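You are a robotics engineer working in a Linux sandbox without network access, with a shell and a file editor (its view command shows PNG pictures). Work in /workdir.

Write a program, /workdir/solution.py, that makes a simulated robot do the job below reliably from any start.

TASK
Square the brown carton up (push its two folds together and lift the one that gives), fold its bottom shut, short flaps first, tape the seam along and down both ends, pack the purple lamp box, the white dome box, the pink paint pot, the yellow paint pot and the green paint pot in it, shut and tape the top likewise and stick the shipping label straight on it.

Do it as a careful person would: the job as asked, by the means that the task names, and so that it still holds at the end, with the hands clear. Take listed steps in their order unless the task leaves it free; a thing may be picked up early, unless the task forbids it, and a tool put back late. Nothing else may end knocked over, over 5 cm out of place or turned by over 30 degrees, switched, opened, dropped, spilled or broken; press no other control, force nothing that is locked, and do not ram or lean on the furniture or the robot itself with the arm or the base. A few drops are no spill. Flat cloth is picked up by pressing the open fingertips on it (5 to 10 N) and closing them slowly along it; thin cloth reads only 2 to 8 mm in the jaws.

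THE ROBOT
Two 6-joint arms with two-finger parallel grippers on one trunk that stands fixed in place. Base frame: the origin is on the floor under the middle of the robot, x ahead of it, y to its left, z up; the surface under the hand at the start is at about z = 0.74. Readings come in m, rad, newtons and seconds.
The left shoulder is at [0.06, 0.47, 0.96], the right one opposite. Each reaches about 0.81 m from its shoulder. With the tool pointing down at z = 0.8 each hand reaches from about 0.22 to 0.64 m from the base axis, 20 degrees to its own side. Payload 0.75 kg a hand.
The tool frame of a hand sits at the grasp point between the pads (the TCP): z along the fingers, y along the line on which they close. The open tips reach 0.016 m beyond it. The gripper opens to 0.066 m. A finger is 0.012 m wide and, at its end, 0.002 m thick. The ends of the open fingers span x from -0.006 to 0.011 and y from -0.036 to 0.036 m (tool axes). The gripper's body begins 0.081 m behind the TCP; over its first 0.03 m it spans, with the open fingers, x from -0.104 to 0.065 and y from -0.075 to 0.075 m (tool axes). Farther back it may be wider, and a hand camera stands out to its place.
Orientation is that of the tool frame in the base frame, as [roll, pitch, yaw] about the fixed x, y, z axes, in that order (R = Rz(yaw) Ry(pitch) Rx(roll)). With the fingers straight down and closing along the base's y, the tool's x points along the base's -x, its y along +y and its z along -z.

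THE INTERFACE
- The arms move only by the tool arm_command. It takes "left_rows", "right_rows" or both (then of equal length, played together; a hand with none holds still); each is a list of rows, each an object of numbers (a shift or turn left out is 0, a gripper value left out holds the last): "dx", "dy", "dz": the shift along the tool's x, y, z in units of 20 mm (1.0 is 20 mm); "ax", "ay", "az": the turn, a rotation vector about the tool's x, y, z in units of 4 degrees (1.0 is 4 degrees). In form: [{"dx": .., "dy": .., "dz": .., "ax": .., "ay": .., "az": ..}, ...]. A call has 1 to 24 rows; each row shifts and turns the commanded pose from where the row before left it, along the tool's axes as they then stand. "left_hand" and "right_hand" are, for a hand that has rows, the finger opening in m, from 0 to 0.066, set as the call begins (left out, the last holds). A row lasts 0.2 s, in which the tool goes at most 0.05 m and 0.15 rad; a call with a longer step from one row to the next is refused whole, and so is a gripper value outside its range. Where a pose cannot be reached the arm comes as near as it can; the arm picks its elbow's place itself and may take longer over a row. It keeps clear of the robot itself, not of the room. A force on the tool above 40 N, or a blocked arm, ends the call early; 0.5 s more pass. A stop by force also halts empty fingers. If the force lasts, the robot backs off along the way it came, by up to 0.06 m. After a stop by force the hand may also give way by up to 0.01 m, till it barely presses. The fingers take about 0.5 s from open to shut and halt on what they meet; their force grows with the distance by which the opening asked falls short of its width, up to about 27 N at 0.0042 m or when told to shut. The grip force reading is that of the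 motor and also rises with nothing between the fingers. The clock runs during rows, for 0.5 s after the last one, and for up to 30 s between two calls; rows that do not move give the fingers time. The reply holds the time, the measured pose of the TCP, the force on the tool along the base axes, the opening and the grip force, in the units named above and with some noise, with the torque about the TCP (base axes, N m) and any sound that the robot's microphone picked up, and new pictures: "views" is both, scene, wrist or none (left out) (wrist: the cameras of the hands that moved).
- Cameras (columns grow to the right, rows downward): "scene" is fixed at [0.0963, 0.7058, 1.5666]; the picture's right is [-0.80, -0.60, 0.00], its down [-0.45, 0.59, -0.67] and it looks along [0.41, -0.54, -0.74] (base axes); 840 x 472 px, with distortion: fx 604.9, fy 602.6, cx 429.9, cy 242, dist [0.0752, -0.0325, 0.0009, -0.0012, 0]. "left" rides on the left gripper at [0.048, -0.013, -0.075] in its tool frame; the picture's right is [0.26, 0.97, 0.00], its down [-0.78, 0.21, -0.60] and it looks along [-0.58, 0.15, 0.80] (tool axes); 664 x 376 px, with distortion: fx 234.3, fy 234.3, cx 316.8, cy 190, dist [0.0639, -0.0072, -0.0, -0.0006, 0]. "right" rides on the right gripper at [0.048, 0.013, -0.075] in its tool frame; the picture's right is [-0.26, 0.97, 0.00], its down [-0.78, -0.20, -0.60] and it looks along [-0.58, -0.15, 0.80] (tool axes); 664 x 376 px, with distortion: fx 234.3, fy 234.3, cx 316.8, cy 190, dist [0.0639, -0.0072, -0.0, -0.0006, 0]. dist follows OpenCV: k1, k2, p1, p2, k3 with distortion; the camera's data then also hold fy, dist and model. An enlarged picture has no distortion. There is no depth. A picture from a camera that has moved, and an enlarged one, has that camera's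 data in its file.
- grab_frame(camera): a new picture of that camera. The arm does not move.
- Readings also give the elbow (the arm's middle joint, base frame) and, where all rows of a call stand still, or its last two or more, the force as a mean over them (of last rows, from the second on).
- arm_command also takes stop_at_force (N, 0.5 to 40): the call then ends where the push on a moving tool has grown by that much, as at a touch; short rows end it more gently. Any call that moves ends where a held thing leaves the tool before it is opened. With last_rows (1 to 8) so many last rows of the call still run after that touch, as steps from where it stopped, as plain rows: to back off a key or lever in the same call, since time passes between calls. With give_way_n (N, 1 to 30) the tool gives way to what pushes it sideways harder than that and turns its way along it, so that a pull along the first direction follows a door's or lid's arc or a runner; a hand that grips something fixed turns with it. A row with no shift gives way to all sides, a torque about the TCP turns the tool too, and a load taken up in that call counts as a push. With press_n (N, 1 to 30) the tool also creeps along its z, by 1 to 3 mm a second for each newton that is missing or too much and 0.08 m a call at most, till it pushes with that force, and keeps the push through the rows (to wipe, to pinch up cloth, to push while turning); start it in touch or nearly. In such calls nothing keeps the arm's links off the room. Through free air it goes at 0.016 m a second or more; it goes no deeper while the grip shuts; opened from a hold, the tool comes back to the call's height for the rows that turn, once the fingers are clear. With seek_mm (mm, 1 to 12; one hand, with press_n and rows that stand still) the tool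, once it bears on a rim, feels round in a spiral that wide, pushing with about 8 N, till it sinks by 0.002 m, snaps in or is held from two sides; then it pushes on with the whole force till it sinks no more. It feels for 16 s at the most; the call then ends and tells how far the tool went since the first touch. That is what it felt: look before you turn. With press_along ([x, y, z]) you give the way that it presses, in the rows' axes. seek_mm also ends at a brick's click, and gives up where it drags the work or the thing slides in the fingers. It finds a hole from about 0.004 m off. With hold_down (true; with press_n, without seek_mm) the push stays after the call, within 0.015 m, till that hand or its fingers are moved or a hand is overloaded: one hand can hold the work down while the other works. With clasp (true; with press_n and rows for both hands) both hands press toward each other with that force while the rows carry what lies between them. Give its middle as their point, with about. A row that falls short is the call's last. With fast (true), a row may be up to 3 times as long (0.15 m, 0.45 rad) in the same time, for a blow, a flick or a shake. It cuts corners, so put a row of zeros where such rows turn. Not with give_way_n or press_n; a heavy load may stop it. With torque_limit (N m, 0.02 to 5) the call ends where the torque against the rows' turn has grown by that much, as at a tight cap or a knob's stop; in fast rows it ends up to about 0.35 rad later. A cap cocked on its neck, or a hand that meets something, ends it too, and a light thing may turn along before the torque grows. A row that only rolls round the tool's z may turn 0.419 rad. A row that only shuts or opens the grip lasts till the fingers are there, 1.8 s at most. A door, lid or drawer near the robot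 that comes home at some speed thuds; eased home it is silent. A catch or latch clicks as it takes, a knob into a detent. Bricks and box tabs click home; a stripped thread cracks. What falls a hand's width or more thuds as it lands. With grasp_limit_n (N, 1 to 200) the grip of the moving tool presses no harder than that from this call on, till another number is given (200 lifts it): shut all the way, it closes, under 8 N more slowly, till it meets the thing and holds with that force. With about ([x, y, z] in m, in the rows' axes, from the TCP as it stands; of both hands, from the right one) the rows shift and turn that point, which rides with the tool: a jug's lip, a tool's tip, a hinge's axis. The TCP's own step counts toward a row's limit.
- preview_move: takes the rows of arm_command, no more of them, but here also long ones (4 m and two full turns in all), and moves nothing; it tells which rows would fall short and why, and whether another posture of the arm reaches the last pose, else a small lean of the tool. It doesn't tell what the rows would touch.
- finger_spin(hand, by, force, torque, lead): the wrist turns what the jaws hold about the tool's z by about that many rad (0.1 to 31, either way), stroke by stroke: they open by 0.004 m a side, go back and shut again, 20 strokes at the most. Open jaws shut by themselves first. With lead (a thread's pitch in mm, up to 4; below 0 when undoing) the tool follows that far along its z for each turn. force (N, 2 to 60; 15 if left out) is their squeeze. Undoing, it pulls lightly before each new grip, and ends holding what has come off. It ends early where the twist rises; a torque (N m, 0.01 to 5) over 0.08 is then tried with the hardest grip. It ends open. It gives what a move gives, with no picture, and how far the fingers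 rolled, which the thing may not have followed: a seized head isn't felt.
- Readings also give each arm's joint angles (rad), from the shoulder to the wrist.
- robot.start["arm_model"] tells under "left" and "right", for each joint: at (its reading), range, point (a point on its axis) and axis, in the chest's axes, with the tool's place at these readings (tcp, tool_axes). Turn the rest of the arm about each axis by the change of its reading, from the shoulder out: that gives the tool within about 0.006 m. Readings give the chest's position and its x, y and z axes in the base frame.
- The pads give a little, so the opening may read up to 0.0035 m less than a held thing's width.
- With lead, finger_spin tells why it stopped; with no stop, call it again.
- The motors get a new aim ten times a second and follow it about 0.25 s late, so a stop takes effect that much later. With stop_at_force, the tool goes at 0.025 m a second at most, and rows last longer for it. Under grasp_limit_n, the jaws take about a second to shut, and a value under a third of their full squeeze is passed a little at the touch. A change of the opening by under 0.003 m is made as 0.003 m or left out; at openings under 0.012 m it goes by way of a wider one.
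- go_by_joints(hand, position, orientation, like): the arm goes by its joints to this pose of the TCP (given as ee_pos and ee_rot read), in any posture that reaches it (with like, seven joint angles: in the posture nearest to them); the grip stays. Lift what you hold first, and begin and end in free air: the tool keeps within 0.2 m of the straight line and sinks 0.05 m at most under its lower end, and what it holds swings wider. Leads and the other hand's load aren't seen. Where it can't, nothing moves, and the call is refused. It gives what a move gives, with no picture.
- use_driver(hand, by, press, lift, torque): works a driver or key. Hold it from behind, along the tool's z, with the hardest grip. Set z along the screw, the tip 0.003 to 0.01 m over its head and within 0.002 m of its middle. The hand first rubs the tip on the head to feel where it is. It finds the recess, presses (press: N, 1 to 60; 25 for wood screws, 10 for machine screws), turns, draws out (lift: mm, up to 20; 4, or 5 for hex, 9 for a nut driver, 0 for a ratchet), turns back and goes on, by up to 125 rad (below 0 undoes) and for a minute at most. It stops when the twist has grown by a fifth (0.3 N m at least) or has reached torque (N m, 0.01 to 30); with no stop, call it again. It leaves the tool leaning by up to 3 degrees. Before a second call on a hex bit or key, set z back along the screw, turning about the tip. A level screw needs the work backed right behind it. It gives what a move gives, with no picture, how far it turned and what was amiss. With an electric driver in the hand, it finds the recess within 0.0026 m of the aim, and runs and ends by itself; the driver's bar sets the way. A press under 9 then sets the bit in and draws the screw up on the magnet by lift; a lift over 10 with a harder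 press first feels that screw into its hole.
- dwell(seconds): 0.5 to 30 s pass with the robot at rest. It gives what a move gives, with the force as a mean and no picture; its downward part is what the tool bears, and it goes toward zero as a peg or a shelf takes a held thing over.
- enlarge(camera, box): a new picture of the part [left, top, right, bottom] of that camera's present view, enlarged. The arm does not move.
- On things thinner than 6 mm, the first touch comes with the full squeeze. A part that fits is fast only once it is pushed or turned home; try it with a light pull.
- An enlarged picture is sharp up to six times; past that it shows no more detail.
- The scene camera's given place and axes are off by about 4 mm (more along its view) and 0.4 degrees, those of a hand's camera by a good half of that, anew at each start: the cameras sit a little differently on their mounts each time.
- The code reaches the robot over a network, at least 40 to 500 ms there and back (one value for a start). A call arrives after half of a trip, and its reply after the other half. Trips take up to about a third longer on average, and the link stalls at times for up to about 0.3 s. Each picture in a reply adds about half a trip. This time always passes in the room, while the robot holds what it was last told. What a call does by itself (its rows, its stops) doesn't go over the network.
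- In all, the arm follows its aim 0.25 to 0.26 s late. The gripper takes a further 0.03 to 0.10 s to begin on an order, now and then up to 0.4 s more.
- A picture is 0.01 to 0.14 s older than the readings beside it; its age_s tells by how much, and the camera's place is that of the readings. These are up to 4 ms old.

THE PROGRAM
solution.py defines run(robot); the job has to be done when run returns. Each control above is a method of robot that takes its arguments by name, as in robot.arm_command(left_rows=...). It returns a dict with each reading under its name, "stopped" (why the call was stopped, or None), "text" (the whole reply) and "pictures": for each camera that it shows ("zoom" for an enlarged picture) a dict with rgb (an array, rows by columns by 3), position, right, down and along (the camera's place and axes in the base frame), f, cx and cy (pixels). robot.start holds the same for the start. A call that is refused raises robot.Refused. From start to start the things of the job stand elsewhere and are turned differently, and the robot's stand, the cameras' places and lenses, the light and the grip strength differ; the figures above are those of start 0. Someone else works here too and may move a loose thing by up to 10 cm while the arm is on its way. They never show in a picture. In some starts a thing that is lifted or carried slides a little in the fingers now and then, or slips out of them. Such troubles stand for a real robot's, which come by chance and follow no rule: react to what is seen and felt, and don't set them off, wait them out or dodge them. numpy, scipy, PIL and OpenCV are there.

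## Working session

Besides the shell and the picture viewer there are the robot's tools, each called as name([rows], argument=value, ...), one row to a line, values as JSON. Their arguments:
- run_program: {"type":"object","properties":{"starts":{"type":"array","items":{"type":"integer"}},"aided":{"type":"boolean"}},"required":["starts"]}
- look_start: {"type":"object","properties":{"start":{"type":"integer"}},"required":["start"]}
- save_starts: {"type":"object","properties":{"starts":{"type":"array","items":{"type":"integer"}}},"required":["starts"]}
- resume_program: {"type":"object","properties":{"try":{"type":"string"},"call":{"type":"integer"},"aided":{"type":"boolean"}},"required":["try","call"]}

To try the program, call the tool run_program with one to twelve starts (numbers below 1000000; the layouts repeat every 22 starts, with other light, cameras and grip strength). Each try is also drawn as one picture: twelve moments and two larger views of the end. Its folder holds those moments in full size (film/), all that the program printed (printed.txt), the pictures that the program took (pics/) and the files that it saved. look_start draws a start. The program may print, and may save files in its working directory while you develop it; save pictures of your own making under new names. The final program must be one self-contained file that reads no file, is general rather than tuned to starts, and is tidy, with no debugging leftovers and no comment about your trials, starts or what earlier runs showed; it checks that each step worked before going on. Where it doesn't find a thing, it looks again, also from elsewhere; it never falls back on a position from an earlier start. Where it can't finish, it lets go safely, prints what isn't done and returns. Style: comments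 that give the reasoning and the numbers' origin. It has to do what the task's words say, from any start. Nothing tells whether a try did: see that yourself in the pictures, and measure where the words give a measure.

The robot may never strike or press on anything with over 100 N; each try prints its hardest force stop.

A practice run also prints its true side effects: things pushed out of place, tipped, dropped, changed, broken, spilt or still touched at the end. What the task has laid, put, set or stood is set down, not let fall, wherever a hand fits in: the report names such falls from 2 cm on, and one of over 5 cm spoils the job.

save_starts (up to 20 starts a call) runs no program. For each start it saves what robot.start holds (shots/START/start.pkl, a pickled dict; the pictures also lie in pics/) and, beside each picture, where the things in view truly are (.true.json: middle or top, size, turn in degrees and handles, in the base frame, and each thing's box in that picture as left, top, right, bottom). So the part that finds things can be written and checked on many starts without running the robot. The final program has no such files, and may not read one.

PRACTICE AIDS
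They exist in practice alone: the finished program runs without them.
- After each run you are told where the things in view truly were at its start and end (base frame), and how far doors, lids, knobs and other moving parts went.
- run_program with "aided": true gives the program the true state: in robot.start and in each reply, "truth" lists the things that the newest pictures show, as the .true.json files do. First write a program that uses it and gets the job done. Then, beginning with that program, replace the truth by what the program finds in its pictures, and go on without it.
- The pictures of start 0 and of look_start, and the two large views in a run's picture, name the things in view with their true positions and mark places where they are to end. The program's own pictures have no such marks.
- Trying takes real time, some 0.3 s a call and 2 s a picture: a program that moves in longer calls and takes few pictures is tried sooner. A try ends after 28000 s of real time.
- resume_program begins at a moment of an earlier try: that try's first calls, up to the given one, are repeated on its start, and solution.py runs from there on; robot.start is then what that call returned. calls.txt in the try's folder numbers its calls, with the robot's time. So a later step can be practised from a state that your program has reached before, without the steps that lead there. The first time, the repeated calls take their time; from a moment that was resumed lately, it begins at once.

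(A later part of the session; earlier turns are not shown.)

run_program(starts=[105,106,107,108,109,110,111,112,113,114,115,116])

```text
start 105: the program ran to its end; ended at 325 s after 151 calls; force stops 0; side effects: none; picture: runs/105_start105/film.png
truly, at the start (base frame, m): brown carton middle [0.439, 0.075, 0.742], turned -111.0 degrees; purple lamp box middle [0.327, -0.261, 0.756], turned -95.0 degrees; brown carton inside top [0.397, 0.09, 0.828], turned -111.0 degrees; white dome box middle [0.372, -0.456, 0.76], turned 96.0 degrees; pink paint pot middle [0.448, 0.557, 0.76], turned -124.0 degrees; yellow paint pot middle [0.342, 0.406, 0.76], turned -32.0 degrees; green paint pot middle [0.36, 0.492, 0.76], turned 174.0 degrees; shipping label middle [0.597, 0.321, 0.815], turned -71.0 degrees; brown carton back bottom flap middle [0.291, -0.051, 0.752], turned to 0.0 degrees (shut 90.0, open 0.0); brown carton back wall middle [0.379, -0.084, 0.752], turned to 178.0 degrees (shut 90.0, open 0.0); brown carton front bottom flap middle [0.351, 0.108, 0.742], turned to 0.0 degrees (shut 90.0, open 0.0); brown carton left bottom flap middle [0.367, 0.139, 0.749], turned to 0.0 degrees (shut 90.0, open 0.0); brown carton left wall middle [0.452, 0.108, 0.749], turned to 2.0 degrees (shut 90.0, open 0.0); label feeder middle [0.621, 0.329, 0.777], turned -71.0 degrees; brown carton back top flap middle [0.467, -0.117, 0.752], turned to 0.0 degrees (shut 90.0, open 0.0); brown carton front top flap middle [0.527, 0.042, 0.742], turned to 0.0 degrees (shut 90.0, open 0.0)
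truly, at the end (base frame, m): brown carton middle [0.439, 0.075, 0.742], turned -111.0 degrees; purple lamp box middle [0.267, -0.28, 0.756], turned -102.0 degrees; brown carton inside top [0.397, 0.09, 0.828], turned -111.0 degrees; white dome box middle [0.372, -0.456, 0.76], turned 96.0 degrees; pink paint pot middle [0.448, 0.557, 0.76], turned -124.0 degrees; yellow paint pot middle [0.342, 0.406, 0.76], turned -32.0 degrees; green paint pot middle [0.36, 0.492, 0.76], turned 174.0 degrees; shipping label middle [0.597, 0.321, 0.815], turned -71.0 degrees; red tape gun middle [0.549, -0.311, 0.769], turned 7.0 degrees; brown carton right top flap middle [0.451, -0.149, 0.745], turned to -0.0 degrees (shut 90.0, open 0.0)
truly, parts that move: brown carton back bottom flap turns from 90 (shut) to 0 (open) degrees: 0 at the start, 0 to 0 on the way, 0 at the end; brown carton back wall turns from 90 (shut) to 0 (open) degrees: 178 at the start, 178 to 178 on the way, 178 at the end; brown carton front bottom flap turns from 90 (shut) to 0 (open) degrees: 0 at the start, 0 to 0 on the way, 0 at the end; brown carton left bottom flap turns from 90 (shut) to 0 (open) degrees: 0 at the start, 0 to 0 on the way, 0 at the end; brown carton left wall turns from 90 (shut) to 0 (open) degrees: 2 at the start, 2 to 2 on the way, 2 at the end; brown carton back top flap turns from 90 (shut) to 0 (open) degrees: 0 at the start, 0 to 0 on the way, 0 at the end; brown carton front top flap turns from 90 (shut) to 0 (open) degrees: 0 at the start, 0 to 0 on the way, 0 at the end; brown carton left top flap turns from 90 (shut) to 0 (open) degrees: 0 at the start, 0 to 0 on the way, 0 at the end
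Trouble: the lamp was not found.
Trouble: the lamp was not found.
Trouble: the lamp was not found.
Trouble: the lamp was not found.
Trouble: the lamp was not found.
Trouble: the lamp was not found.
Trouble: the lamp was not found.
Stopped, as the step failed each time. Not done: square the carton, stand it bottom up, fold the short bottom flaps, fold the long bottom flaps, tape the bottom, lay it on its side, stand it upright, spread its long flaps, pack the lamp box, pack the dome box, pack the pink pot, pack the yellow pot, pack the green pot, move the goods clear of the flaps, fold the short top flaps, fold the long top flaps, tape the top, stick the label on.

start 106: the program ran to its end; ended at 1554 s after 577 calls; force stops 0; side effects: none; picture: runs/105_start106/film.png
truly, at the start (base frame, m): brown carton middle [0.48, 0.085, 0.742], turned -90.0 degrees; purple lamp box middle [0.353, -0.523, 0.756], turned -151.0 degrees; brown carton inside top [0.435, 0.085, 0.828], turned -90.0 degrees; white dome box middle [0.455, -0.469, 0.76], turned 180.0 degrees; pink paint pot middle [0.386, 0.47, 0.76], turned -117.0 degrees; yellow paint pot middle [0.399, 0.282, 0.76], turned -147.0 degrees; green paint pot middle [0.432, 0.381, 0.76], turned 167.0 degrees; shipping label middle [0.555, 0.34, 0.815], turned -90.0 degrees; brown carton back bottom flap middle [0.386, -0.085, 0.752], turned to 0.0 degrees (shut 90.0, open 0.0); brown carton right bottom flap middle [0.39, -0.12, 0.745], turned to -0.0 degrees (shut 90.0, open 0.0); brown carton left bottom flap middle [0.39, 0.12, 0.749], turned to 0.0 degrees (shut 90.0, open 0.0); brown carton back wall middle [0.48, -0.085, 0.752], turned to 178.0 degrees (shut 90.0, open 0.0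); brown carton left wall middle [0.48, 0.12, 0.749], turned to 2.0 degrees (shut 90.0, open 0.0); brown carton front bottom flap middle [0.386, 0.085, 0.742], turned to 0.0 degrees (shut 90.0, open 0.0); label feeder middle [0.581, 0.34, 0.777], turned -90.0 degrees; brown carton back top flap middle [0.574, -0.085, 0.752], turned to 0.0 degrees (shut 90.0, open 0.0)
truly, at the end (base frame, m): brown carton middle [0.457, 0.057, 0.792], turned -40.0 degrees; shipping label middle [0.428, 0.027, 0.845], turned -129.0 degrees; label feeder middle [0.581, 0.34, 0.777], turned -90.0 degrees; brown carton left top flap middle [0.343, 0.041, 0.835], turned to 95.1 degrees (shut 90.0, open 0.0)
truly, parts that move: brown carton back bottom flap turns from 90 (shut) to 0 (open) degrees: 0 at the start, -2.5 to 90.4 on the way, 90 at the end; brown carton right bottom flap turns from 90 (shut) to 0 (open) degrees: -0 at the start, -0 to 150.7 on the way, 89.7 at the end; brown carton left bottom flap turns from 90 (shut) to 0 (open) degrees: 0 at the start, 0 to 154.4 on the way, 89.7 at the end; brown carton back wall turns from 90 (shut) to 0 (open) degrees: 178 at the start, 45 to 178 on the way, 91.9 at the end; brown carton left wall turns from 90 (shut) to 0 (open) degrees: 2 at the start, 2 to 135 on the way, 88.1 at the end; brown carton front bottom flap turns from 90 (shut) to 0 (open) degrees: 0 at the start, 0 to 90.4 on the way, 90 at the end; brown carton back top flap turns from 90 (shut) to 0 (open) degrees: 0 at the start, -70.3 to 90.4 on the way, 89.8 at the end; brown carton left top flap turns from 90 (shut) to 0 (open) degrees: 0 at the start, 0 to 155.9 on the way, 95.1 at the end
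Trouble: the lamp was moved.
The carton is packed, taped and labelled.

start 107: the program ran to its end; ended at 1492 s after 594 calls; force stops 0; side effects: none; picture: runs/105_start107/film.png
truly, at the start (base frame, m): brown carton middle [0.419, 0.105, 0.742], turned -77.0 degrees; purple lamp box middle [0.353, -0.327, 0.756], turned -85.0 degrees; brown carton inside top [0.376, 0.096, 0.828], turned -77.0 degrees; white dome box middle [0.414, -0.51, 0.76], turned 133.0 degrees; pink paint pot middle [0.455, 0.301, 0.76], turned 157.0 degrees; yellow paint pot middle [0.491, 0.602, 0.76], turned -31.0 degrees; green paint pot middle [0.41, 0.396, 0.76], turned 139.0 degrees; shipping label middle [0.582, 0.36, 0.815], turned -70.0 degrees; brown carton back bottom flap middle [0.365, -0.081, 0.752], turned to 0.0 degrees (shut 90.0, open 0.0); brown carton back wall middle [0.457, -0.06, 0.752], turned to 178.0 degrees (shut 90.0, open 0.0); brown carton front bottom flap middle [0.328, 0.085, 0.742], turned to 0.0 degrees (shut 90.0, open 0.0); brown carton left bottom flap middle [0.324, 0.12, 0.749], turned to 0.0 degrees (shut 90.0, open 0.0); brown carton back top flap middle [0.548, -0.04, 0.752], turned to 0.0 degrees (shut 90.0, open 0.0); brown carton left wall middle [0.412, 0.14, 0.749], turned to 2.0 degrees (shut 90.0, open 0.0); brown carton front top flap middle [0.511, 0.126, 0.742], turned to 0.0 degrees (shut 90.0, open 0.0); label feeder middle [0.606, 0.368, 0.777], turned -70.0 degrees
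truly, at the end (base frame, m): brown carton middle [0.449, 0.058, 0.792], turned -42.0 degrees; white dome box middle [0.416, 0.049, 0.766], turned 135.0 degrees; shipping label middle [0.364, -0.037, 0.845], turned -133.0 degrees; red tape gun middle [0.547, -0.319, 0.769], turned 4.0 degrees; brown carton right top flap middle [0.45, -0.061, 0.835], turned to 96.1 degrees (shut 90.0, open 0.0); brown carton back top flap middle [0.363, -0.04, 0.843], turned to 90.4 degrees (shut 90.0, open 0.0)
truly, parts that move: brown carton back bottom flap turns from 90 (shut) to 0 (open) degrees: 0 at the start, -2.4 to 90.4 on the way, 90 at the end; brown carton back wall turns from 90 (shut) to 0 (open) degrees: 178 at the start, 45 to 178 on the way, 90.6 at the end; brown carton front bottom flap turns from 90 (shut) to 0 (open) degrees: 0 at the start, 0 to 90.5 on the way, 90 at the end; brown carton left bottom flap turns from 90 (shut) to 0 (open) degrees: 0 at the start, 0 to 153.4 on the way, 89.7 at the end; brown carton back top flap turns from 90 (shut) to 0 (open) degrees: 0 at the start, -72 to 90.6 on the way, 90.4 at the end; brown carton left wall turns from 90 (shut) to 0 (open) degrees: 2 at the start, 2 to 135 on the way, 89.4 at the end; brown carton front top flap turns from 90 (shut) to 0 (open) degrees: 0 at the start, -73.3 to 90.5 on the way, 90.4 at the end; brown carton left top flap turns from 90 (shut) to 0 (open) degrees: 0 at the start, 0 to 156.3 on the way, 95.3 at the end
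Trouble: the lamp was moved.
The carton is packed, taped and labelled.

start 108: the program ran to its end; ended at 1661 s after 695 calls; force stops 0; side effects: none; picture: runs/105_start108/film.png
truly, at the start (base frame, m): brown carton middle [0.468, 0.112, 0.742], turned -93.0 degrees; purple lamp box middle [0.447, -0.383, 0.756], turned 5.0 degrees; brown carton inside top [0.423, 0.114, 0.828], turned -93.0 degrees; white dome box middle [0.387, -0.299, 0.76], turned 4.0 degrees; pink paint pot middle [0.597, 0.249, 0.76], turned 75.0 degrees; yellow paint pot middle [0.466, 0.419, 0.76], turned 122.0 degrees; green paint pot middle [0.493, 0.591, 0.76], turned 65.0 degrees; shipping label middle [0.715, 0.39, 0.815], turned -68.0 degrees; brown carton back bottom flap middle [0.366, -0.054, 0.752], turned to 0.0 degrees (shut 90.0, open 0.0); brown carton left bottom flap middle [0.379, 0.151, 0.749], turned to 0.0 degrees (shut 90.0, open 0.0); brown carton back wall middle [0.46, -0.058, 0.752], turned to 178.0 degrees (shut 90.0, open 0.0); brown carton left wall middle [0.469, 0.147, 0.749], turned to 2.0 degrees (shut 90.0, open 0.0); brown carton front bottom flap middle [0.374, 0.116, 0.742], turned to 0.0 degrees (shut 90.0, open 0.0); brown carton left top flap middle [0.559, 0.143, 0.749], turned to 0.0 degrees (shut 90.0, open 0.0); brown carton back top flap middle [0.553, -0.062, 0.752], turned to 0.0 degrees (shut 90.0, open 0.0); brown carton front top flap middle [0.561, 0.107, 0.742], turned to 0.0 degrees (shut 90.0, open 0.0)
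truly, at the end (base frame, m): brown carton middle [0.489, 0.056, 0.792], turned -44.0 degrees; white dome box middle [0.459, 0.046, 0.765], turned -44.0 degrees; shipping label middle [0.397, -0.034, 0.845], turned -134.0 degrees; brown carton back top flap middle [0.401, -0.04, 0.843], turned to 90.3 degrees (shut 90.0, open 0.0)
truly, parts that move: brown carton back bottom flap turns from 90 (shut) to 0 (open) degrees: 0 at the start, -2.4 to 90.4 on the way, 90 at the end; brown carton left bottom flap turns from 90 (shut) to 0 (open) degrees: 0 at the start, 0 to 153.9 on the way, 89.7 at the end; brown carton back wall turns from 90 (shut) to 0 (open) degrees: 178 at the start, 45 to 178 on the way, 91.1 at the end; brown carton left wall turns from 90 (shut) to 0 (open) degrees: 2 at the start, 2 to 135 on the way, 88.9 at the end; brown carton front bottom flap turns from 90 (shut) to 0 (open) degrees: 0 at the start, 0 to 90.5 on the way, 90 at the end; brown carton left top flap turns from 90 (shut) to 0 (open) degrees: 0 at the start, 0 to 153.1 on the way, 93.4 at the end; brown carton back top flap turns from 90 (shut) to 0 (open) degrees: 0 at the start, -71.5 to 90.6 on the way, 90.3 at the end; brown carton front top flap turns from 90 (shut) to 0 (open) degrees: 0 at the start, -72.3 to 90.4 on the way, 90.2 at the end
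Trouble: the tape does not take.
The carton is packed, taped and labelled.

start 109: the program ran to its end; ended at 1415 s after 583 calls; force stops 0; side effects: none; picture: runs/105_start109/film.png
truly, at the start (base frame, m): brown carton middle [0.464, 0.125, 0.742], turned -97.0 degrees; purple lamp box middle [0.345, -0.312, 0.756], turned -99.0 degrees; brown carton inside top [0.419, 0.131, 0.828], turned -97.0 degrees; white dome box middle [0.396, -0.44, 0.76], turned -49.0 degrees; pink paint pot middle [0.528, 0.323, 0.76], turned 8.0 degrees; yellow paint pot middle [0.443, 0.505, 0.76], turned -176.0 degrees; green paint pot middle [0.438, 0.313, 0.76], turned -38.0 degrees; shipping label middle [0.618, 0.406, 0.815], turned -87.0 degrees; brown carton back bottom flap middle [0.35, -0.032, 0.752], turned to 0.0 degrees (shut 90.0, open 0.0); brown carton right bottom flap middle [0.349, -0.067, 0.745], turned to -0.0 degrees (shut 90.0, open 0.0); brown carton back wall middle [0.443, -0.043, 0.752], turned to 178.0 degrees (shut 90.0, open 0.0); brown carton right wall middle [0.439, -0.078, 0.745], turned to 2.0 degrees (shut 90.0, open 0.0); brown carton front bottom flap middle [0.37, 0.137, 0.742], turned to 0.0 degrees (shut 90.0, open 0.0); brown carton left bottom flap middle [0.379, 0.171, 0.749], turned to 0.0 degrees (shut 90.0, open 0.0); brown carton back top flap middle [0.536, -0.055, 0.752], turned to 0.0 degrees (shut 90.0, open 0.0); label feeder middle [0.644, 0.407, 0.777], turned -87.0 degrees
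truly, at the end (base frame, m): brown carton middle [0.471, 0.056, 0.792], turned -44.0 degrees; shipping label middle [0.38, -0.038, 0.845], turned -134.0 degrees; label feeder middle [0.644, 0.407, 0.777], turned -87.0 degrees; brown carton left top flap middle [0.353, 0.048, 0.835], turned to 95.6 degrees (shut 90.0, open 0.0); brown carton left wall middle [0.322, 0.077, 0.792], turned to 90.2 degrees (shut 90.0, open 0.0)
truly, parts that move: brown carton back bottom flap turns from 90 (shut) to 0 (open) degrees: 0 at the start, -2.4 to 90.5 on the way, 90 at the end; brown carton right bottom flap turns from 90 (shut) to 0 (open) degrees: -0 at the start, -0 to 151 on the way, 89.7 at the end; brown carton back wall turns from 90 (shut) to 0 (open) degrees: 178 at the start, 45 to 178 on the way, 89.8 at the end; brown carton right wall turns from 90 (shut) to 0 (open) degrees: 2 at the start, 2 to 135 on the way, 90.2 at the end; brown carton front bottom flap turns from 90 (shut) to 0 (open) degrees: 0 at the start, 0 to 90.6 on the way, 90 at the end; brown carton left bottom flap turns from 90 (shut) to 0 (open) degrees: 0 at the start, 0 to 154.9 on the way, 89.7 at the end; brown carton back top flap turns from 90 (shut) to 0 (open) degrees: 0 at the start, -69.2 to 90.7 on the way, 90.4 at the end; brown carton right top flap turns from 90 (shut) to 0 (open) degrees: -0 at the start, -0 to 157.5 on the way, 95.8 at the end
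The carton is packed, taped and labelled.

start 110: the program ran to its end; ended at 1589 s after 577 calls; force stops 0; side effects: none; picture: runs/105_start110/film.png
truly, at the start (base frame, m): brown carton middle [0.455, 0.058, 0.742], turned -84.0 degrees; purple lamp box middle [0.366, -0.296, 0.756], turned -73.0 degrees; brown carton inside top [0.41, 0.053, 0.828], turned -84.0 degrees; white dome box middle [0.5, -0.526, 0.76], turned 24.0 degrees; yellow paint pot middle [0.508, 0.505, 0.76], turned -12.0 degrees; green paint pot middle [0.382, 0.376, 0.76], turned -149.0 degrees; shipping label middle [0.489, 0.288, 0.815], turned -83.0 degrees; label feeder middle [0.514, 0.292, 0.777], turned -83.0 degrees; brown carton back bottom flap middle [0.379, -0.121, 0.752], turned to 0.0 degrees (shut 90.0, open 0.0); brown carton back wall middle [0.472, -0.111, 0.752], turned to 178.0 degrees (shut 90.0, open 0.0); brown carton front bottom flap middle [0.361, 0.048, 0.742], turned to 0.0 degrees (shut 90.0, open 0.0); brown carton left bottom flap middle [0.362, 0.084, 0.749], turned to 0.0 degrees (shut 90.0, open 0.0); brown carton left wall middle [0.451, 0.093, 0.749], turned to 2.0 degrees (shut 90.0, open 0.0); brown carton back top flap middle [0.566, -0.101, 0.752], turned to 0.0 degrees (shut 90.0, open 0.0); brown carton front top flap middle [0.548, 0.068, 0.742], turned to 0.0 degrees (shut 90.0, open 0.0); brown carton left top flap middle [0.54, 0.102, 0.749], turned to 0.0 degrees (shut 90.0, open 0.0)
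truly, at the end (base frame, m): brown carton middle [0.459, 0.052, 0.792], turned -44.0 degrees; shipping label middle [0.37, -0.043, 0.845], turned -134.0 degrees; red tape gun middle [0.599, -0.368, 0.769], turned 14.0 degrees; brown carton right top flap middle [0.457, -0.068, 0.837], turned to 93.0 degrees (shut 90.0, open 0.0); brown carton back top flap middle [0.372, -0.046, 0.843], turned to 90.2 degrees (shut 90.0, open 0.0); brown carton back wall middle [0.342, -0.077, 0.792], turned to 91.5 degrees (shut 90.0, open 0.0); brown carton right wall middle [0.489, -0.097, 0.792], turned to 88.5 degrees (shut 90.0, open 0.0)
truly, parts that move: brown carton back bottom flap turns from 90 (shut) to 0 (open) degrees: 0 at the start, -2.4 to 90.4 on the way, 90 at the end; brown carton back wall turns from 90 (shut) to 0 (open) degrees: 178 at the start, 45 to 178 on the way, 91.5 at the end; brown carton front bottom flap turns from 90 (shut) to 0 (open) degrees: 0 at the start, 0 to 90.4 on the way, 90 at the end; brown carton left bottom flap turns from 90 (shut) to 0 (open) degrees: 0 at the start, 0 to 153.2 on the way, 89.7 at the end; brown carton left wall turns from 90 (shut) to 0 (open) degrees: 2 at the start, 2 to 94.2 on the way, 88.5 at the end; brown carton back top flap turns from 90 (shut) to 0 (open) degrees: 0 at the start, -71.6 to 90.4 on the way, 90.2 at the end; brown carton front top flap turns from 90 (shut) to 0 (open) degrees: 0 at the start, -73.1 to 90.5 on the way, 90.3 at the end; brown carton left top flap turns from 90 (shut) to 0 (open) degrees: 0 at the start, 0 to 156.8 on the way, 95.6 at the end
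The carton is packed, taped and labelled.

start 111: the program ran to its end; ended at 1409 s after 572 calls; force stops 0; side effects: none; picture: runs/105_start111/film.png
truly, at the start (base frame, m): brown carton middle [0.446, 0.067, 0.742], turned -75.0 degrees; purple lamp box middle [0.281, -0.249, 0.756], turned 82.0 degrees; brown carton inside top [0.403, 0.056, 0.828], turned -75.0 degrees; white dome box middle [0.346, -0.592, 0.76], turned -7.0 degrees; pink paint pot middle [0.437, 0.356, 0.76], turned -90.0 degrees; yellow paint pot middle [0.314, 0.264, 0.76], turned 47.0 degrees; green paint pot middle [0.404, 0.449, 0.76], turned 35.0 degrees; shipping label middle [0.615, 0.227, 0.815], turned -89.0 degrees; brown carton back bottom flap middle [0.4, -0.121, 0.752], turned to 0.0 degrees (shut 90.0, open 0.0); brown carton right bottom flap middle [0.413, -0.154, 0.745], turned to -0.0 degrees (shut 90.0, open 0.0); brown carton front bottom flap middle [0.355, 0.043, 0.742], turned to 0.0 degrees (shut 90.0, open 0.0); brown carton back wall middle [0.491, -0.096, 0.752], turned to 178.0 degrees (shut 90.0, open 0.0); brown carton left bottom flap middle [0.35, 0.078, 0.749], turned to 0.0 degrees (shut 90.0, open 0.0); brown carton left wall middle [0.437, 0.101, 0.749], turned to 2.0 degrees (shut 90.0, open 0.0); brown carton left top flap middle [0.523, 0.125, 0.749], turned to 0.0 degrees (shut 90.0, open 0.0); label feeder middle [0.641, 0.227, 0.777], turned -89.0 degrees
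truly, at the end (base frame, m): brown carton middle [0.449, 0.057, 0.792], turned -44.0 degrees; shipping label middle [0.357, -0.038, 0.845], turned -134.0 degrees; red tape gun middle [0.434, -0.429, 0.769], turned 6.0 degrees; brown carton right top flap middle [0.445, -0.061, 0.835], turned to 95.2 degrees (shut 90.0, open 0.0); brown carton back top flap middle [0.359, -0.038, 0.843], turned to 90.3 degrees (shut 90.0, open 0.0); brown carton left top flap middle [0.333, 0.05, 0.835], turned to 95.7 degrees (shut 90.0, open 0.0); brown carton right wall middle [0.476, -0.091, 0.792], turned to 89.3 degrees (shut 90.0, open 0.0)
truly, parts that move: brown carton back bottom flap turns from 90 (shut) to 0 (open) degrees: 0 at the start, -2.4 to 90.4 on the way, 90 at the end; brown carton right bottom flap turns from 90 (shut) to 0 (open) degrees: -0 at the start, -0 to 151.3 on the way, 89.7 at the end; brown carton front bottom flap turns from 90 (shut) to 0 (open) degrees: 0 at the start, 0 to 90.5 on the way, 90 at the end; brown carton back wall turns from 90 (shut) to 0 (open) degrees: 178 at the start, 45 to 178 on the way, 90.7 at the end; brown carton left bottom flap turns from 90 (shut) to 0 (open) degrees: 0 at the start, 0 to 154.7 on the way, 89.7 at the end; brown carton left wall turns from 90 (shut) to 0 (open) degrees: 2 at the start, 2 to 135 on the way, 89.3 at the end; brown carton left top flap turns from 90 (shut) to 0 (open) degrees: 0 at the start, 0 to 156.9 on the way, 95.7 at the end; brown carton back top flap turns from 90 (shut) to 0 (open) degrees: 0 at the start, -74.7 to 90.6 on the way, 90.3 at the end
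The carton is packed, taped and labelled.

start 112: the program ran to its end; ended at 1492 s after 612 calls; force stops 1, the hardest at 40 N; side effects: none; picture: runs/105_start112/film.png
truly, at the start (base frame, m): brown carton middle [0.37, 0.013, 0.742], turned -81.0 degrees; purple lamp box middle [0.306, -0.344, 0.756], turned -106.0 degrees; brown carton inside top [0.325, 0.006, 0.828], turned -81.0 degrees; white dome box middle [0.304, -0.583, 0.76], turned -85.0 degrees; pink paint pot middle [0.445, 0.306, 0.76], turned 92.0 degrees; yellow paint pot middle [0.284, 0.485, 0.76], turned -89.0 degrees; green paint pot middle [0.378, 0.206, 0.76], turned -167.0 degrees; shipping label middle [0.587, 0.2, 0.815], turned -65.0 degrees; brown carton back bottom flap middle [0.304, -0.17, 0.752], turned to 0.0 degrees (shut 90.0, open 0.0); brown carton back wall middle [0.397, -0.155, 0.752], turned to 178.0 degrees (shut 90.0, open 0.0); brown carton front bottom flap middle [0.277, -0.002, 0.742], turned to 0.0 degrees (shut 90.0, open 0.0); brown carton left bottom flap middle [0.275, 0.033, 0.749], turned to 0.0 degrees (shut 90.0, open 0.0); brown carton back top flap middle [0.489, -0.14, 0.752], turned to 0.0 degrees (shut 90.0, open 0.0); brown carton left wall middle [0.364, 0.048, 0.749], turned to 2.0 degrees (shut 90.0, open 0.0); brown carton front top flap middle [0.462, 0.028, 0.742], turned to 0.0 degrees (shut 90.0, open 0.0); brown carton left top flap middle [0.453, 0.062, 0.749], turned to 0.0 degrees (shut 90.0, open 0.0)
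truly, at the end (base frame, m): brown carton middle [0.446, 0.055, 0.792], turned -43.0 degrees; shipping label middle [0.414, 0.026, 0.845], turned -135.0 degrees; red tape gun middle [0.515, -0.341, 0.769], turned 6.0 degrees; brown carton left top flap middle [0.328, 0.047, 0.835], turned to 95.4 degrees (shut 90.0, open 0.0); label feeder middle [0.611, 0.21, 0.777], turned -65.0 degrees
truly, parts that move: brown carton back bottom flap turns from 90 (shut) to 0 (open) degrees: 0 at the start, -2.4 to 90.5 on the way, 90 at the end; brown carton back wall turns from 90 (shut) to 0 (open) degrees: 178 at the start, 45 to 178 on the way, 89.2 at the end; brown carton front bottom flap turns from 90 (shut) to 0 (open) degrees: 0 at the start, 0 to 90.5 on the way, 90 at the end; brown carton left bottom flap turns from 90 (shut) to 0 (open) degrees: 0 at the start, 0 to 154.6 on the way, 89.7 at the end; brown carton back top flap turns from 90 (shut) to 0 (open) degrees: 0 at the start, -71.1 to 90.5 on the way, 90.1 at the end; brown carton left wall turns from 90 (shut) to 0 (open) degrees: 2 at the start, 2 to 94.2 on the way, 90.8 at the end; brown carton front top flap turns from 90 (shut) to 0 (open) degrees: 0 at the start, -72.9 to 90.6 on the way, 90.6 at the end; brown carton left top flap turns from 90 (shut) to 0 (open) degrees: 0 at the start, 0 to 156.4 on the way, 95.4 at the end
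Trouble: the lamp was moved.
Trouble: the lamp was moved.
Trouble: a move was stopped (stopped in row 3 (left hand): the force on the tool passed its limit at 40 N (the readings are from after the stop); the commanded pose is now the measured one).
The carton is packed, taped and labelled.

start 113: the program ran to its end; ended at 1557 s after 666 calls; force stops 0; side effects: none; picture: runs/105_start113/film.png
truly, at the start (base frame, m): brown carton middle [0.483, 0.01, 0.742], turned -98.0 degrees; purple lamp box middle [0.393, -0.333, 0.756], turned -62.0 degrees; brown carton inside top [0.439, 0.016, 0.828], turned -98.0 degrees; white dome box middle [0.396, -0.559, 0.76], turned 169.0 degrees; pink paint pot middle [0.464, 0.237, 0.76], turned -103.0 degrees; yellow paint pot middle [0.454, 0.363, 0.76], turned -91.0 degrees; green paint pot middle [0.38, 0.273, 0.76], turned -134.0 degrees; shipping label middle [0.666, 0.187, 0.815], turned -79.0 degrees; brown carton back bottom flap middle [0.365, -0.145, 0.752], turned to 0.0 degrees (shut 90.0, open 0.0); brown carton back wall middle [0.458, -0.158, 0.752], turned to 178.0 degrees (shut 90.0, open 0.0); brown carton front bottom flap middle [0.39, 0.023, 0.742], turned to 0.0 degrees (shut 90.0, open 0.0); brown carton left bottom flap middle [0.399, 0.057, 0.749], turned to 0.0 degrees (shut 90.0, open 0.0); brown carton left wall middle [0.488, 0.044, 0.749], turned to 2.0 degrees (shut 90.0, open 0.0); brown carton back top flap middle [0.551, -0.172, 0.752], turned to 0.0 degrees (shut 90.0, open 0.0); label feeder middle [0.692, 0.192, 0.777], turned -79.0 degrees; brown carton left top flap middle [0.577, 0.031, 0.749], turned to 0.0 degrees (shut 90.0, open 0.0)
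truly, at the end (base frame, m): brown carton middle [0.474, 0.051, 0.792], turned -44.0 degrees; shipping label middle [0.387, -0.041, 0.845], turned -134.0 degrees; red tape gun middle [0.617, -0.397, 0.769], turned 24.0 degrees; brown carton right top flap middle [0.472, -0.07, 0.833], turned to 97.6 degrees (shut 90.0, open 0.0); brown carton back top flap middle [0.388, -0.048, 0.843], turned to 90.2 degrees (shut 90.0, open 0.0); brown carton back wall middle [0.358, -0.079, 0.792], turned to 92.2 degrees (shut 90.0, open 0.0)
truly, parts that move: brown carton back bottom flap turns from 90 (shut) to 0 (open) degrees: 0 at the start, -2.4 to 90.3 on the way, 90 at the end; brown carton back wall turns from 90 (shut) to 0 (open) degrees: 178 at the start, 45 to 178 on the way, 92.2 at the end; brown carton front bottom flap turns from 90 (shut) to 0 (open) degrees: 0 at the start, 0 to 90.4 on the way, 90 at the end; brown carton left bottom flap turns from 90 (shut) to 0 (open) degrees: 0 at the start, 0 to 153.1 on the way, 89.7 at the end; brown carton left wall turns from 90 (shut) to 0 (open) degrees: 2 at the start, 2 to 93.9 on the way, 87.8 at the end; brown carton back top flap turns from 90 (shut) to 0 (open) degrees: 0 at the start, -73.6 to 90.5 on the way, 90.2 at the end; brown carton left top flap turns from 90 (shut) to 0 (open) degrees: 0 at the start, 0 to 157.6 on the way, 96.1 at the end; brown carton front top flap turns from 90 (shut) to 0 (open) degrees: 0 at the start, -73.3 to 90.4 on the way, 90.3 at the end
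Trouble: the green is not in the left hand as it should be.
The carton is packed, taped and labelled.

start 114: the program ran to its end; ended at 1663 s after 622 calls; force stops 0; side effects: none; picture: runs/105_start114/film.png
truly, at the start (base frame, m): brown carton middle [0.457, -0.002, 0.742], turned -104.0 degrees; purple lamp box middle [0.35, -0.338, 0.756], turned 105.0 degrees; brown carton inside top [0.413, 0.009, 0.828], turned -104.0 degrees; white dome box middle [0.393, -0.492, 0.76], turned 2.0 degrees; pink paint pot middle [0.398, 0.329, 0.76], turned 32.0 degrees; yellow paint pot middle [0.552, 0.425, 0.76], turned 156.0 degrees; green paint pot middle [0.443, 0.518, 0.76], turned -97.0 degrees; shipping label middle [0.521, 0.289, 0.815], turned -88.0 degrees; label feeder middle [0.547, 0.29, 0.777], turned -88.0 degrees; brown carton back bottom flap middle [0.326, -0.145, 0.752], turned to 0.0 degrees (shut 90.0, open 0.0); brown carton right bottom flap middle [0.321, -0.18, 0.745], turned to -0.0 degrees (shut 90.0, open 0.0); brown carton back wall middle [0.417, -0.167, 0.752], turned to 178.0 degrees (shut 90.0, open 0.0); brown carton left bottom flap middle [0.378, 0.053, 0.749], turned to 0.0 degrees (shut 90.0, open 0.0); brown carton front bottom flap middle [0.366, 0.02, 0.742], turned to 0.0 degrees (shut 90.0, open 0.0); brown carton right wall middle [0.409, -0.201, 0.745], turned to 2.0 degrees (shut 90.0, open 0.0); brown carton left wall middle [0.465, 0.032, 0.749], turned to 2.0 degrees (shut 90.0, open 0.0)
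truly, at the end (base frame, m): brown carton middle [0.46, 0.058, 0.792], turned -43.0 degrees; shipping label middle [0.366, -0.028, 0.845], turned -132.0 degrees; label feeder middle [0.547, 0.289, 0.777], turned -88.0 degrees; brown carton left top flap middle [0.342, 0.049, 0.835], turned to 95.6 degrees (shut 90.0, open 0.0)
truly, parts that move: brown carton back bottom flap turns from 90 (shut) to 0 (open) degrees: 0 at the start, -2.4 to 90.4 on the way, 90 at the end; brown carton right bottom flap turns from 90 (shut) to 0 (open) degrees: -0 at the start, -0 to 151.9 on the way, 89.7 at the end; brown carton back wall turns from 90 (shut) to 0 (open) degrees: 178 at the start, 45 to 178 on the way, 89.3 at the end; brown carton left bottom flap turns from 90 (shut) to 0 (open) degrees: 0 at the start, 0 to 153.5 on the way, 89.7 at the end; brown carton front bottom flap turns from 90 (shut) to 0 (open) degrees: 0 at the start, 0 to 90.4 on the way, 90 at the end; brown carton right wall turns from 90 (shut) to 0 (open) degrees: 2 at the start, 2 to 135 on the way, 90.7 at the end; brown carton left wall turns from 90 (shut) to 0 (open) degrees: 2 at the start, 2 to 135 on the way, 90.7 at the end; brown carton right top flap turns from 90 (shut) to 0 (open) degrees: -0 at the start, -0 to 154.2 on the way, 93.8 at the end
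Trouble: the label was moved.
The carton is packed, taped and labelled.

start 115: the program ran to its end; ended at 1440 s after 579 calls; force stops 0; side effects: none; picture: runs/105_start115/film.png
truly, at the start (base frame, m): purple lamp box middle [0.29, -0.362, 0.756], turned -103.0 degrees; brown carton inside top [0.393, 0.029, 0.828], turned -106.0 degrees; white dome box middle [0.388, -0.519, 0.76], turned 52.0 degrees; pink paint pot middle [0.373, 0.33, 0.76], turned -133.0 degrees; yellow paint pot middle [0.458, 0.497, 0.76], turned 144.0 degrees; green paint pot middle [0.288, 0.194, 0.76], turned 130.0 degrees; shipping label middle [0.497, 0.279, 0.815], turned -93.0 degrees; brown carton back bottom flap middle [0.299, -0.121, 0.752], turned to 0.0 degrees (shut 90.0, open 0.0); brown carton right bottom flap middle [0.293, -0.155, 0.745], turned to -0.0 degrees (shut 90.0, open 0.0); brown carton left bottom flap middle [0.359, 0.075, 0.749], turned to 0.0 degrees (shut 90.0, open 0.0); brown carton back wall middle [0.389, -0.146, 0.752], turned to 178.0 degrees (shut 90.0, open 0.0); brown carton front bottom flap middle [0.346, 0.043, 0.742], turned to 0.0 degrees (shut 90.0, open 0.0); brown carton right wall middle [0.379, -0.18, 0.745], turned to 2.0 degrees (shut 90.0, open 0.0); brown carton left wall middle [0.445, 0.051, 0.749], turned to 2.0 degrees (shut 90.0, open 0.0); label feeder middle [0.523, 0.278, 0.777], turned -93.0 degrees; brown carton back top flap middle [0.479, -0.172, 0.752], turned to 0.0 degrees (shut 90.0, open 0.0)
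truly, at the end (base frame, m): brown carton middle [0.447, 0.061, 0.792], turned -43.0 degrees; shipping label middle [0.355, -0.03, 0.845], turned -134.0 degrees; label feeder middle [0.523, 0.278, 0.777], turned -93.0 degrees; brown carton left top flap middle [0.33, 0.052, 0.835], turned to 95.4 degrees (shut 90.0, open 0.0)
truly, parts that move: brown carton back bottom flap turns from 90 (shut) to 0 (open) degrees: 0 at the start, -2.4 to 90.5 on the way, 90 at the end; brown carton right bottom flap turns from 90 (shut) to 0 (open) degrees: -0 at the start, -0 to 152.6 on the way, 89.7 at the end; brown carton left bottom flap turns from 90 (shut) to 0 (open) degrees: 0 at the start, 0 to 153.1 on the way, 89.7 at the end; brown carton back wall turns from 90 (shut) to 0 (open) degrees: 178 at the start, 45 to 178 on the way, 90.1 at the end; brown carton front bottom flap turns from 90 (shut) to 0 (open) degrees: 0 at the start, 0 to 90.5 on the way, 90 at the end; brown carton right wall turns from 90 (shut) to 0 (open) degrees: 2 at the start, 2 to 135 on the way, 89.9 at the end; brown carton left wall turns from 90 (shut) to 0 (open) degrees: 2 at the start, 2 to 135 on the way, 89.9 at the end; brown carton back top flap turns from 90 (shut) to 0 (open) degrees: 0 at the start, -74 to 90.6 on the way, 90.3 at the end
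Trouble: a move was stopped (stopped in row 11 (right hand): the held thing left the tool; the commanded pose is now the measured one).
The carton is packed, taped and labelled.

start 116: the program ran to its end; ended at 1608 s after 602 calls; force stops 0; side effects: none; picture: runs/105_start116/film.png
truly, at the start (base frame, m): brown carton middle [0.46, -0.01, 0.742], turned -93.0 degrees; purple lamp box middle [0.385, -0.452, 0.756], turned -90.0 degrees; brown carton inside top [0.415, -0.008, 0.828], turned -93.0 degrees; white dome box middle [0.57, -0.622, 0.76], turned 157.0 degrees; pink paint pot middle [0.463, 0.227, 0.76], turned 1.0 degrees; yellow paint pot middle [0.402, 0.325, 0.76], turned -61.0 degrees; green paint pot middle [0.514, 0.344, 0.76], turned -67.0 degrees; shipping label middle [0.626, 0.25, 0.815], turned -74.0 degrees; brown carton back bottom flap middle [0.357, -0.175, 0.752], turned to 0.0 degrees (shut 90.0, open 0.0); brown carton back wall middle [0.451, -0.18, 0.752], turned to 178.0 degrees (shut 90.0, open 0.0); brown carton left bottom flap middle [0.372, 0.03, 0.749], turned to 0.0 degrees (shut 90.0, open 0.0); brown carton left wall middle [0.461, 0.025, 0.749], turned to 2.0 degrees (shut 90.0, open 0.0); brown carton front bottom flap middle [0.366, -0.005, 0.742], turned to 0.0 degrees (shut 90.0, open 0.0); brown carton back top flap middle [0.544, -0.184, 0.752], turned to 0.0 degrees (shut 90.0, open 0.0); brown carton left top flap middle [0.551, 0.02, 0.749], turned to 0.0 degrees (shut 90.0, open 0.0); label feeder middle [0.651, 0.258, 0.777], turned -74.0 degrees
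truly, at the end (base frame, m): brown carton middle [0.483, 0.06, 0.792], turned -44.0 degrees; shipping label middle [0.394, -0.033, 0.845], turned -134.0 degrees; red tape gun middle [0.594, -0.459, 0.769], turned 4.0 degrees; brown carton back top flap middle [0.397, -0.038, 0.843], turned to 90.3 degrees (shut 90.0, open 0.0); brown carton right top flap middle [0.481, -0.06, 0.835], turned to 95.1 degrees (shut 90.0, open 0.0); brown carton left wall middle [0.336, 0.079, 0.792], turned to 88.1 degrees (shut 90.0, open 0.0); brown carton back wall middle [0.367, -0.069, 0.792], turned to 91.9 degrees (shut 90.0, open 0.0)
truly, parts that move: brown carton back bottom flap turns from 90 (shut) to 0 (open) degrees: 0 at the start, -2.5 to 90.4 on the way, 90 at the end; brown carton back wall turns from 90 (shut) to 0 (open) degrees: 178 at the start, 45 to 178 on the way, 91.9 at the end; brown carton left bottom flap turns from 90 (shut) to 0 (open) degrees: 0 at the start, 0 to 153.1 on the way, 89.7 at the end; brown carton left wall turns from 90 (shut) to 0 (open) degrees: 2 at the start, 2 to 135 on the way, 88.1 at the end; brown carton front bottom flap turns from 90 (shut) to 0 (open) degrees: 0 at the start, 0 to 90.4 on the way, 90 at the end; brown carton back top flap turns from 90 (shut) to 0 (open) degrees: 0 at the start, -72.1 to 90.4 on the way, 90.3 at the end; brown carton left top flap turns from 90 (shut) to 0 (open) degrees: 0 at the start, 0 to 157.4 on the way, 96 at the end; brown carton front top flap turns from 90 (shut) to 0 (open) degrees: 0 at the start, -75.3 to 90.5 on the way, 90.3 at the end
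Trouble: a move was stopped (stopped in row 4 (left hand): the held thing left the tool; the commanded pose is now the measured one).
The carton is packed, taped and labelled.
```

```bash
cd /workdir; ls runs/105_start105/pics | grep png | tr '\n' ' '; echo; cut -c1-150 runs/105_start105/calls.txt | sed -n 30,90p
```

```text
000_left.png 000_right.png 000_scene.png 005_scene.png 006_zoom.png 007_zoom.png 008_zoom.png 009_left.png 011_left.png 012_left.png 014_left.png 015_left.png 017_left.png 018_left.png 020_left.png 023_right.png 024_right.png 025_right.png 027_right.png 028_right.png 030_right.png 031_right.png 033_right.png 036_zoom.png 038_zoom.png 039_zoom.png 042_right.png 044_zoom.png 045_zoom.png 048_right.png 050_right.png 054_left.png 057_left.png 059_zoom.png 060_zoom.png 061_zoom.png 064_right.png 066_zoom.png 067_zoom.png 069_right.png 072_right.png 075_left.png 078_left.png 080_zoom.png 081_zoom.png 082_zoom.png 085_right.png 087_zoom.png 088_zoom.png 090_right.png 093_right.png 096_left.png 099_left.png 101_zoom.png 102_zoom.png 103_zoom.png 106_right.png 108_zoom.png 109_zoom.png 111_right.png 113_right.png 117_left.png 119_left.png 121_zoom.png 122_zoom.png 123_zoom.png 126_right.png 128_zoom.png 129_zoom.png 131_right.png 133_right.png 137_left.png 139_left.png 141_zoom.png 142_zoom.png 143_zoom.png 146_right.png 148_zoom.png 149_zoom.png 151_right.png 153_right.png 157_left.png 159_left.png 161_zoom.png 162_zoom.png 163_zoom.png 166_right.png 168_zoom.png 169_zoom.png 171_right.png 173_right.png 177_left.png 179_left.png 
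30 106.1 s grab_frame
31 109.3 s arm_command
32 109.5 s enlarge
33 109.8 s enlarge
34 111.7 s arm_command
35 111.9 s grab_frame
36 115.3 s arm_command
37 115.5 s grab_frame
38 118.8 s arm_command
39 121.9 s arm_command
40 122.1 s grab_frame
41 125.5 s arm_command
42 125.6 s grab_frame
43 129.2 s arm_command
44 129.4 s enlarge
45 130.1 s enlarge
46 130.4 s enlarge
47 138.3 s arm_command
48 138.5 s grab_frame
49 141.8 s arm_command
50 142.0 s enlarge
51 142.3 s enlarge
52 144.3 s arm_command
53 144.5 s grab_frame
54 147.8 s arm_command
55 148.1 s grab_frame
56 151.4 s arm_command
57 154.3 s arm_command
58 154.5 s grab_frame
59 157.9 s arm_command
60 158.1 s grab_frame
61 161.6 s arm_command
62 161.8 s enlarge
63 162.6 s enlarge
64 162.9 s enlarge
65 170.9 s arm_command
66 171.2 s grab_frame
67 174.5 s arm_command
68 174.7 s enlarge
69 175.0 s enlarge
70 177.0 s arm_command
71 177.2 s grab_frame
72 180.6 s arm_command
73 180.7 s grab_frame
74 184.2 s arm_command
75 187.2 s arm_command
76 187.4 s grab_frame
77 190.8 s arm_command
78 191.0 s grab_frame
79 194.6 s arm_command
80 194.8 s enlarge
81 195.5 s enlarge
82 195.8 s enlarge
83 203.9 s arm_command
84 204.1 s grab_frame
85 207.3 s arm_command
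86 207.5 s enlarge
87 207.8 s enlarge
88 209.8 s arm_command
89 210.0 s grab_frame
90 213.3 s arm_command
```

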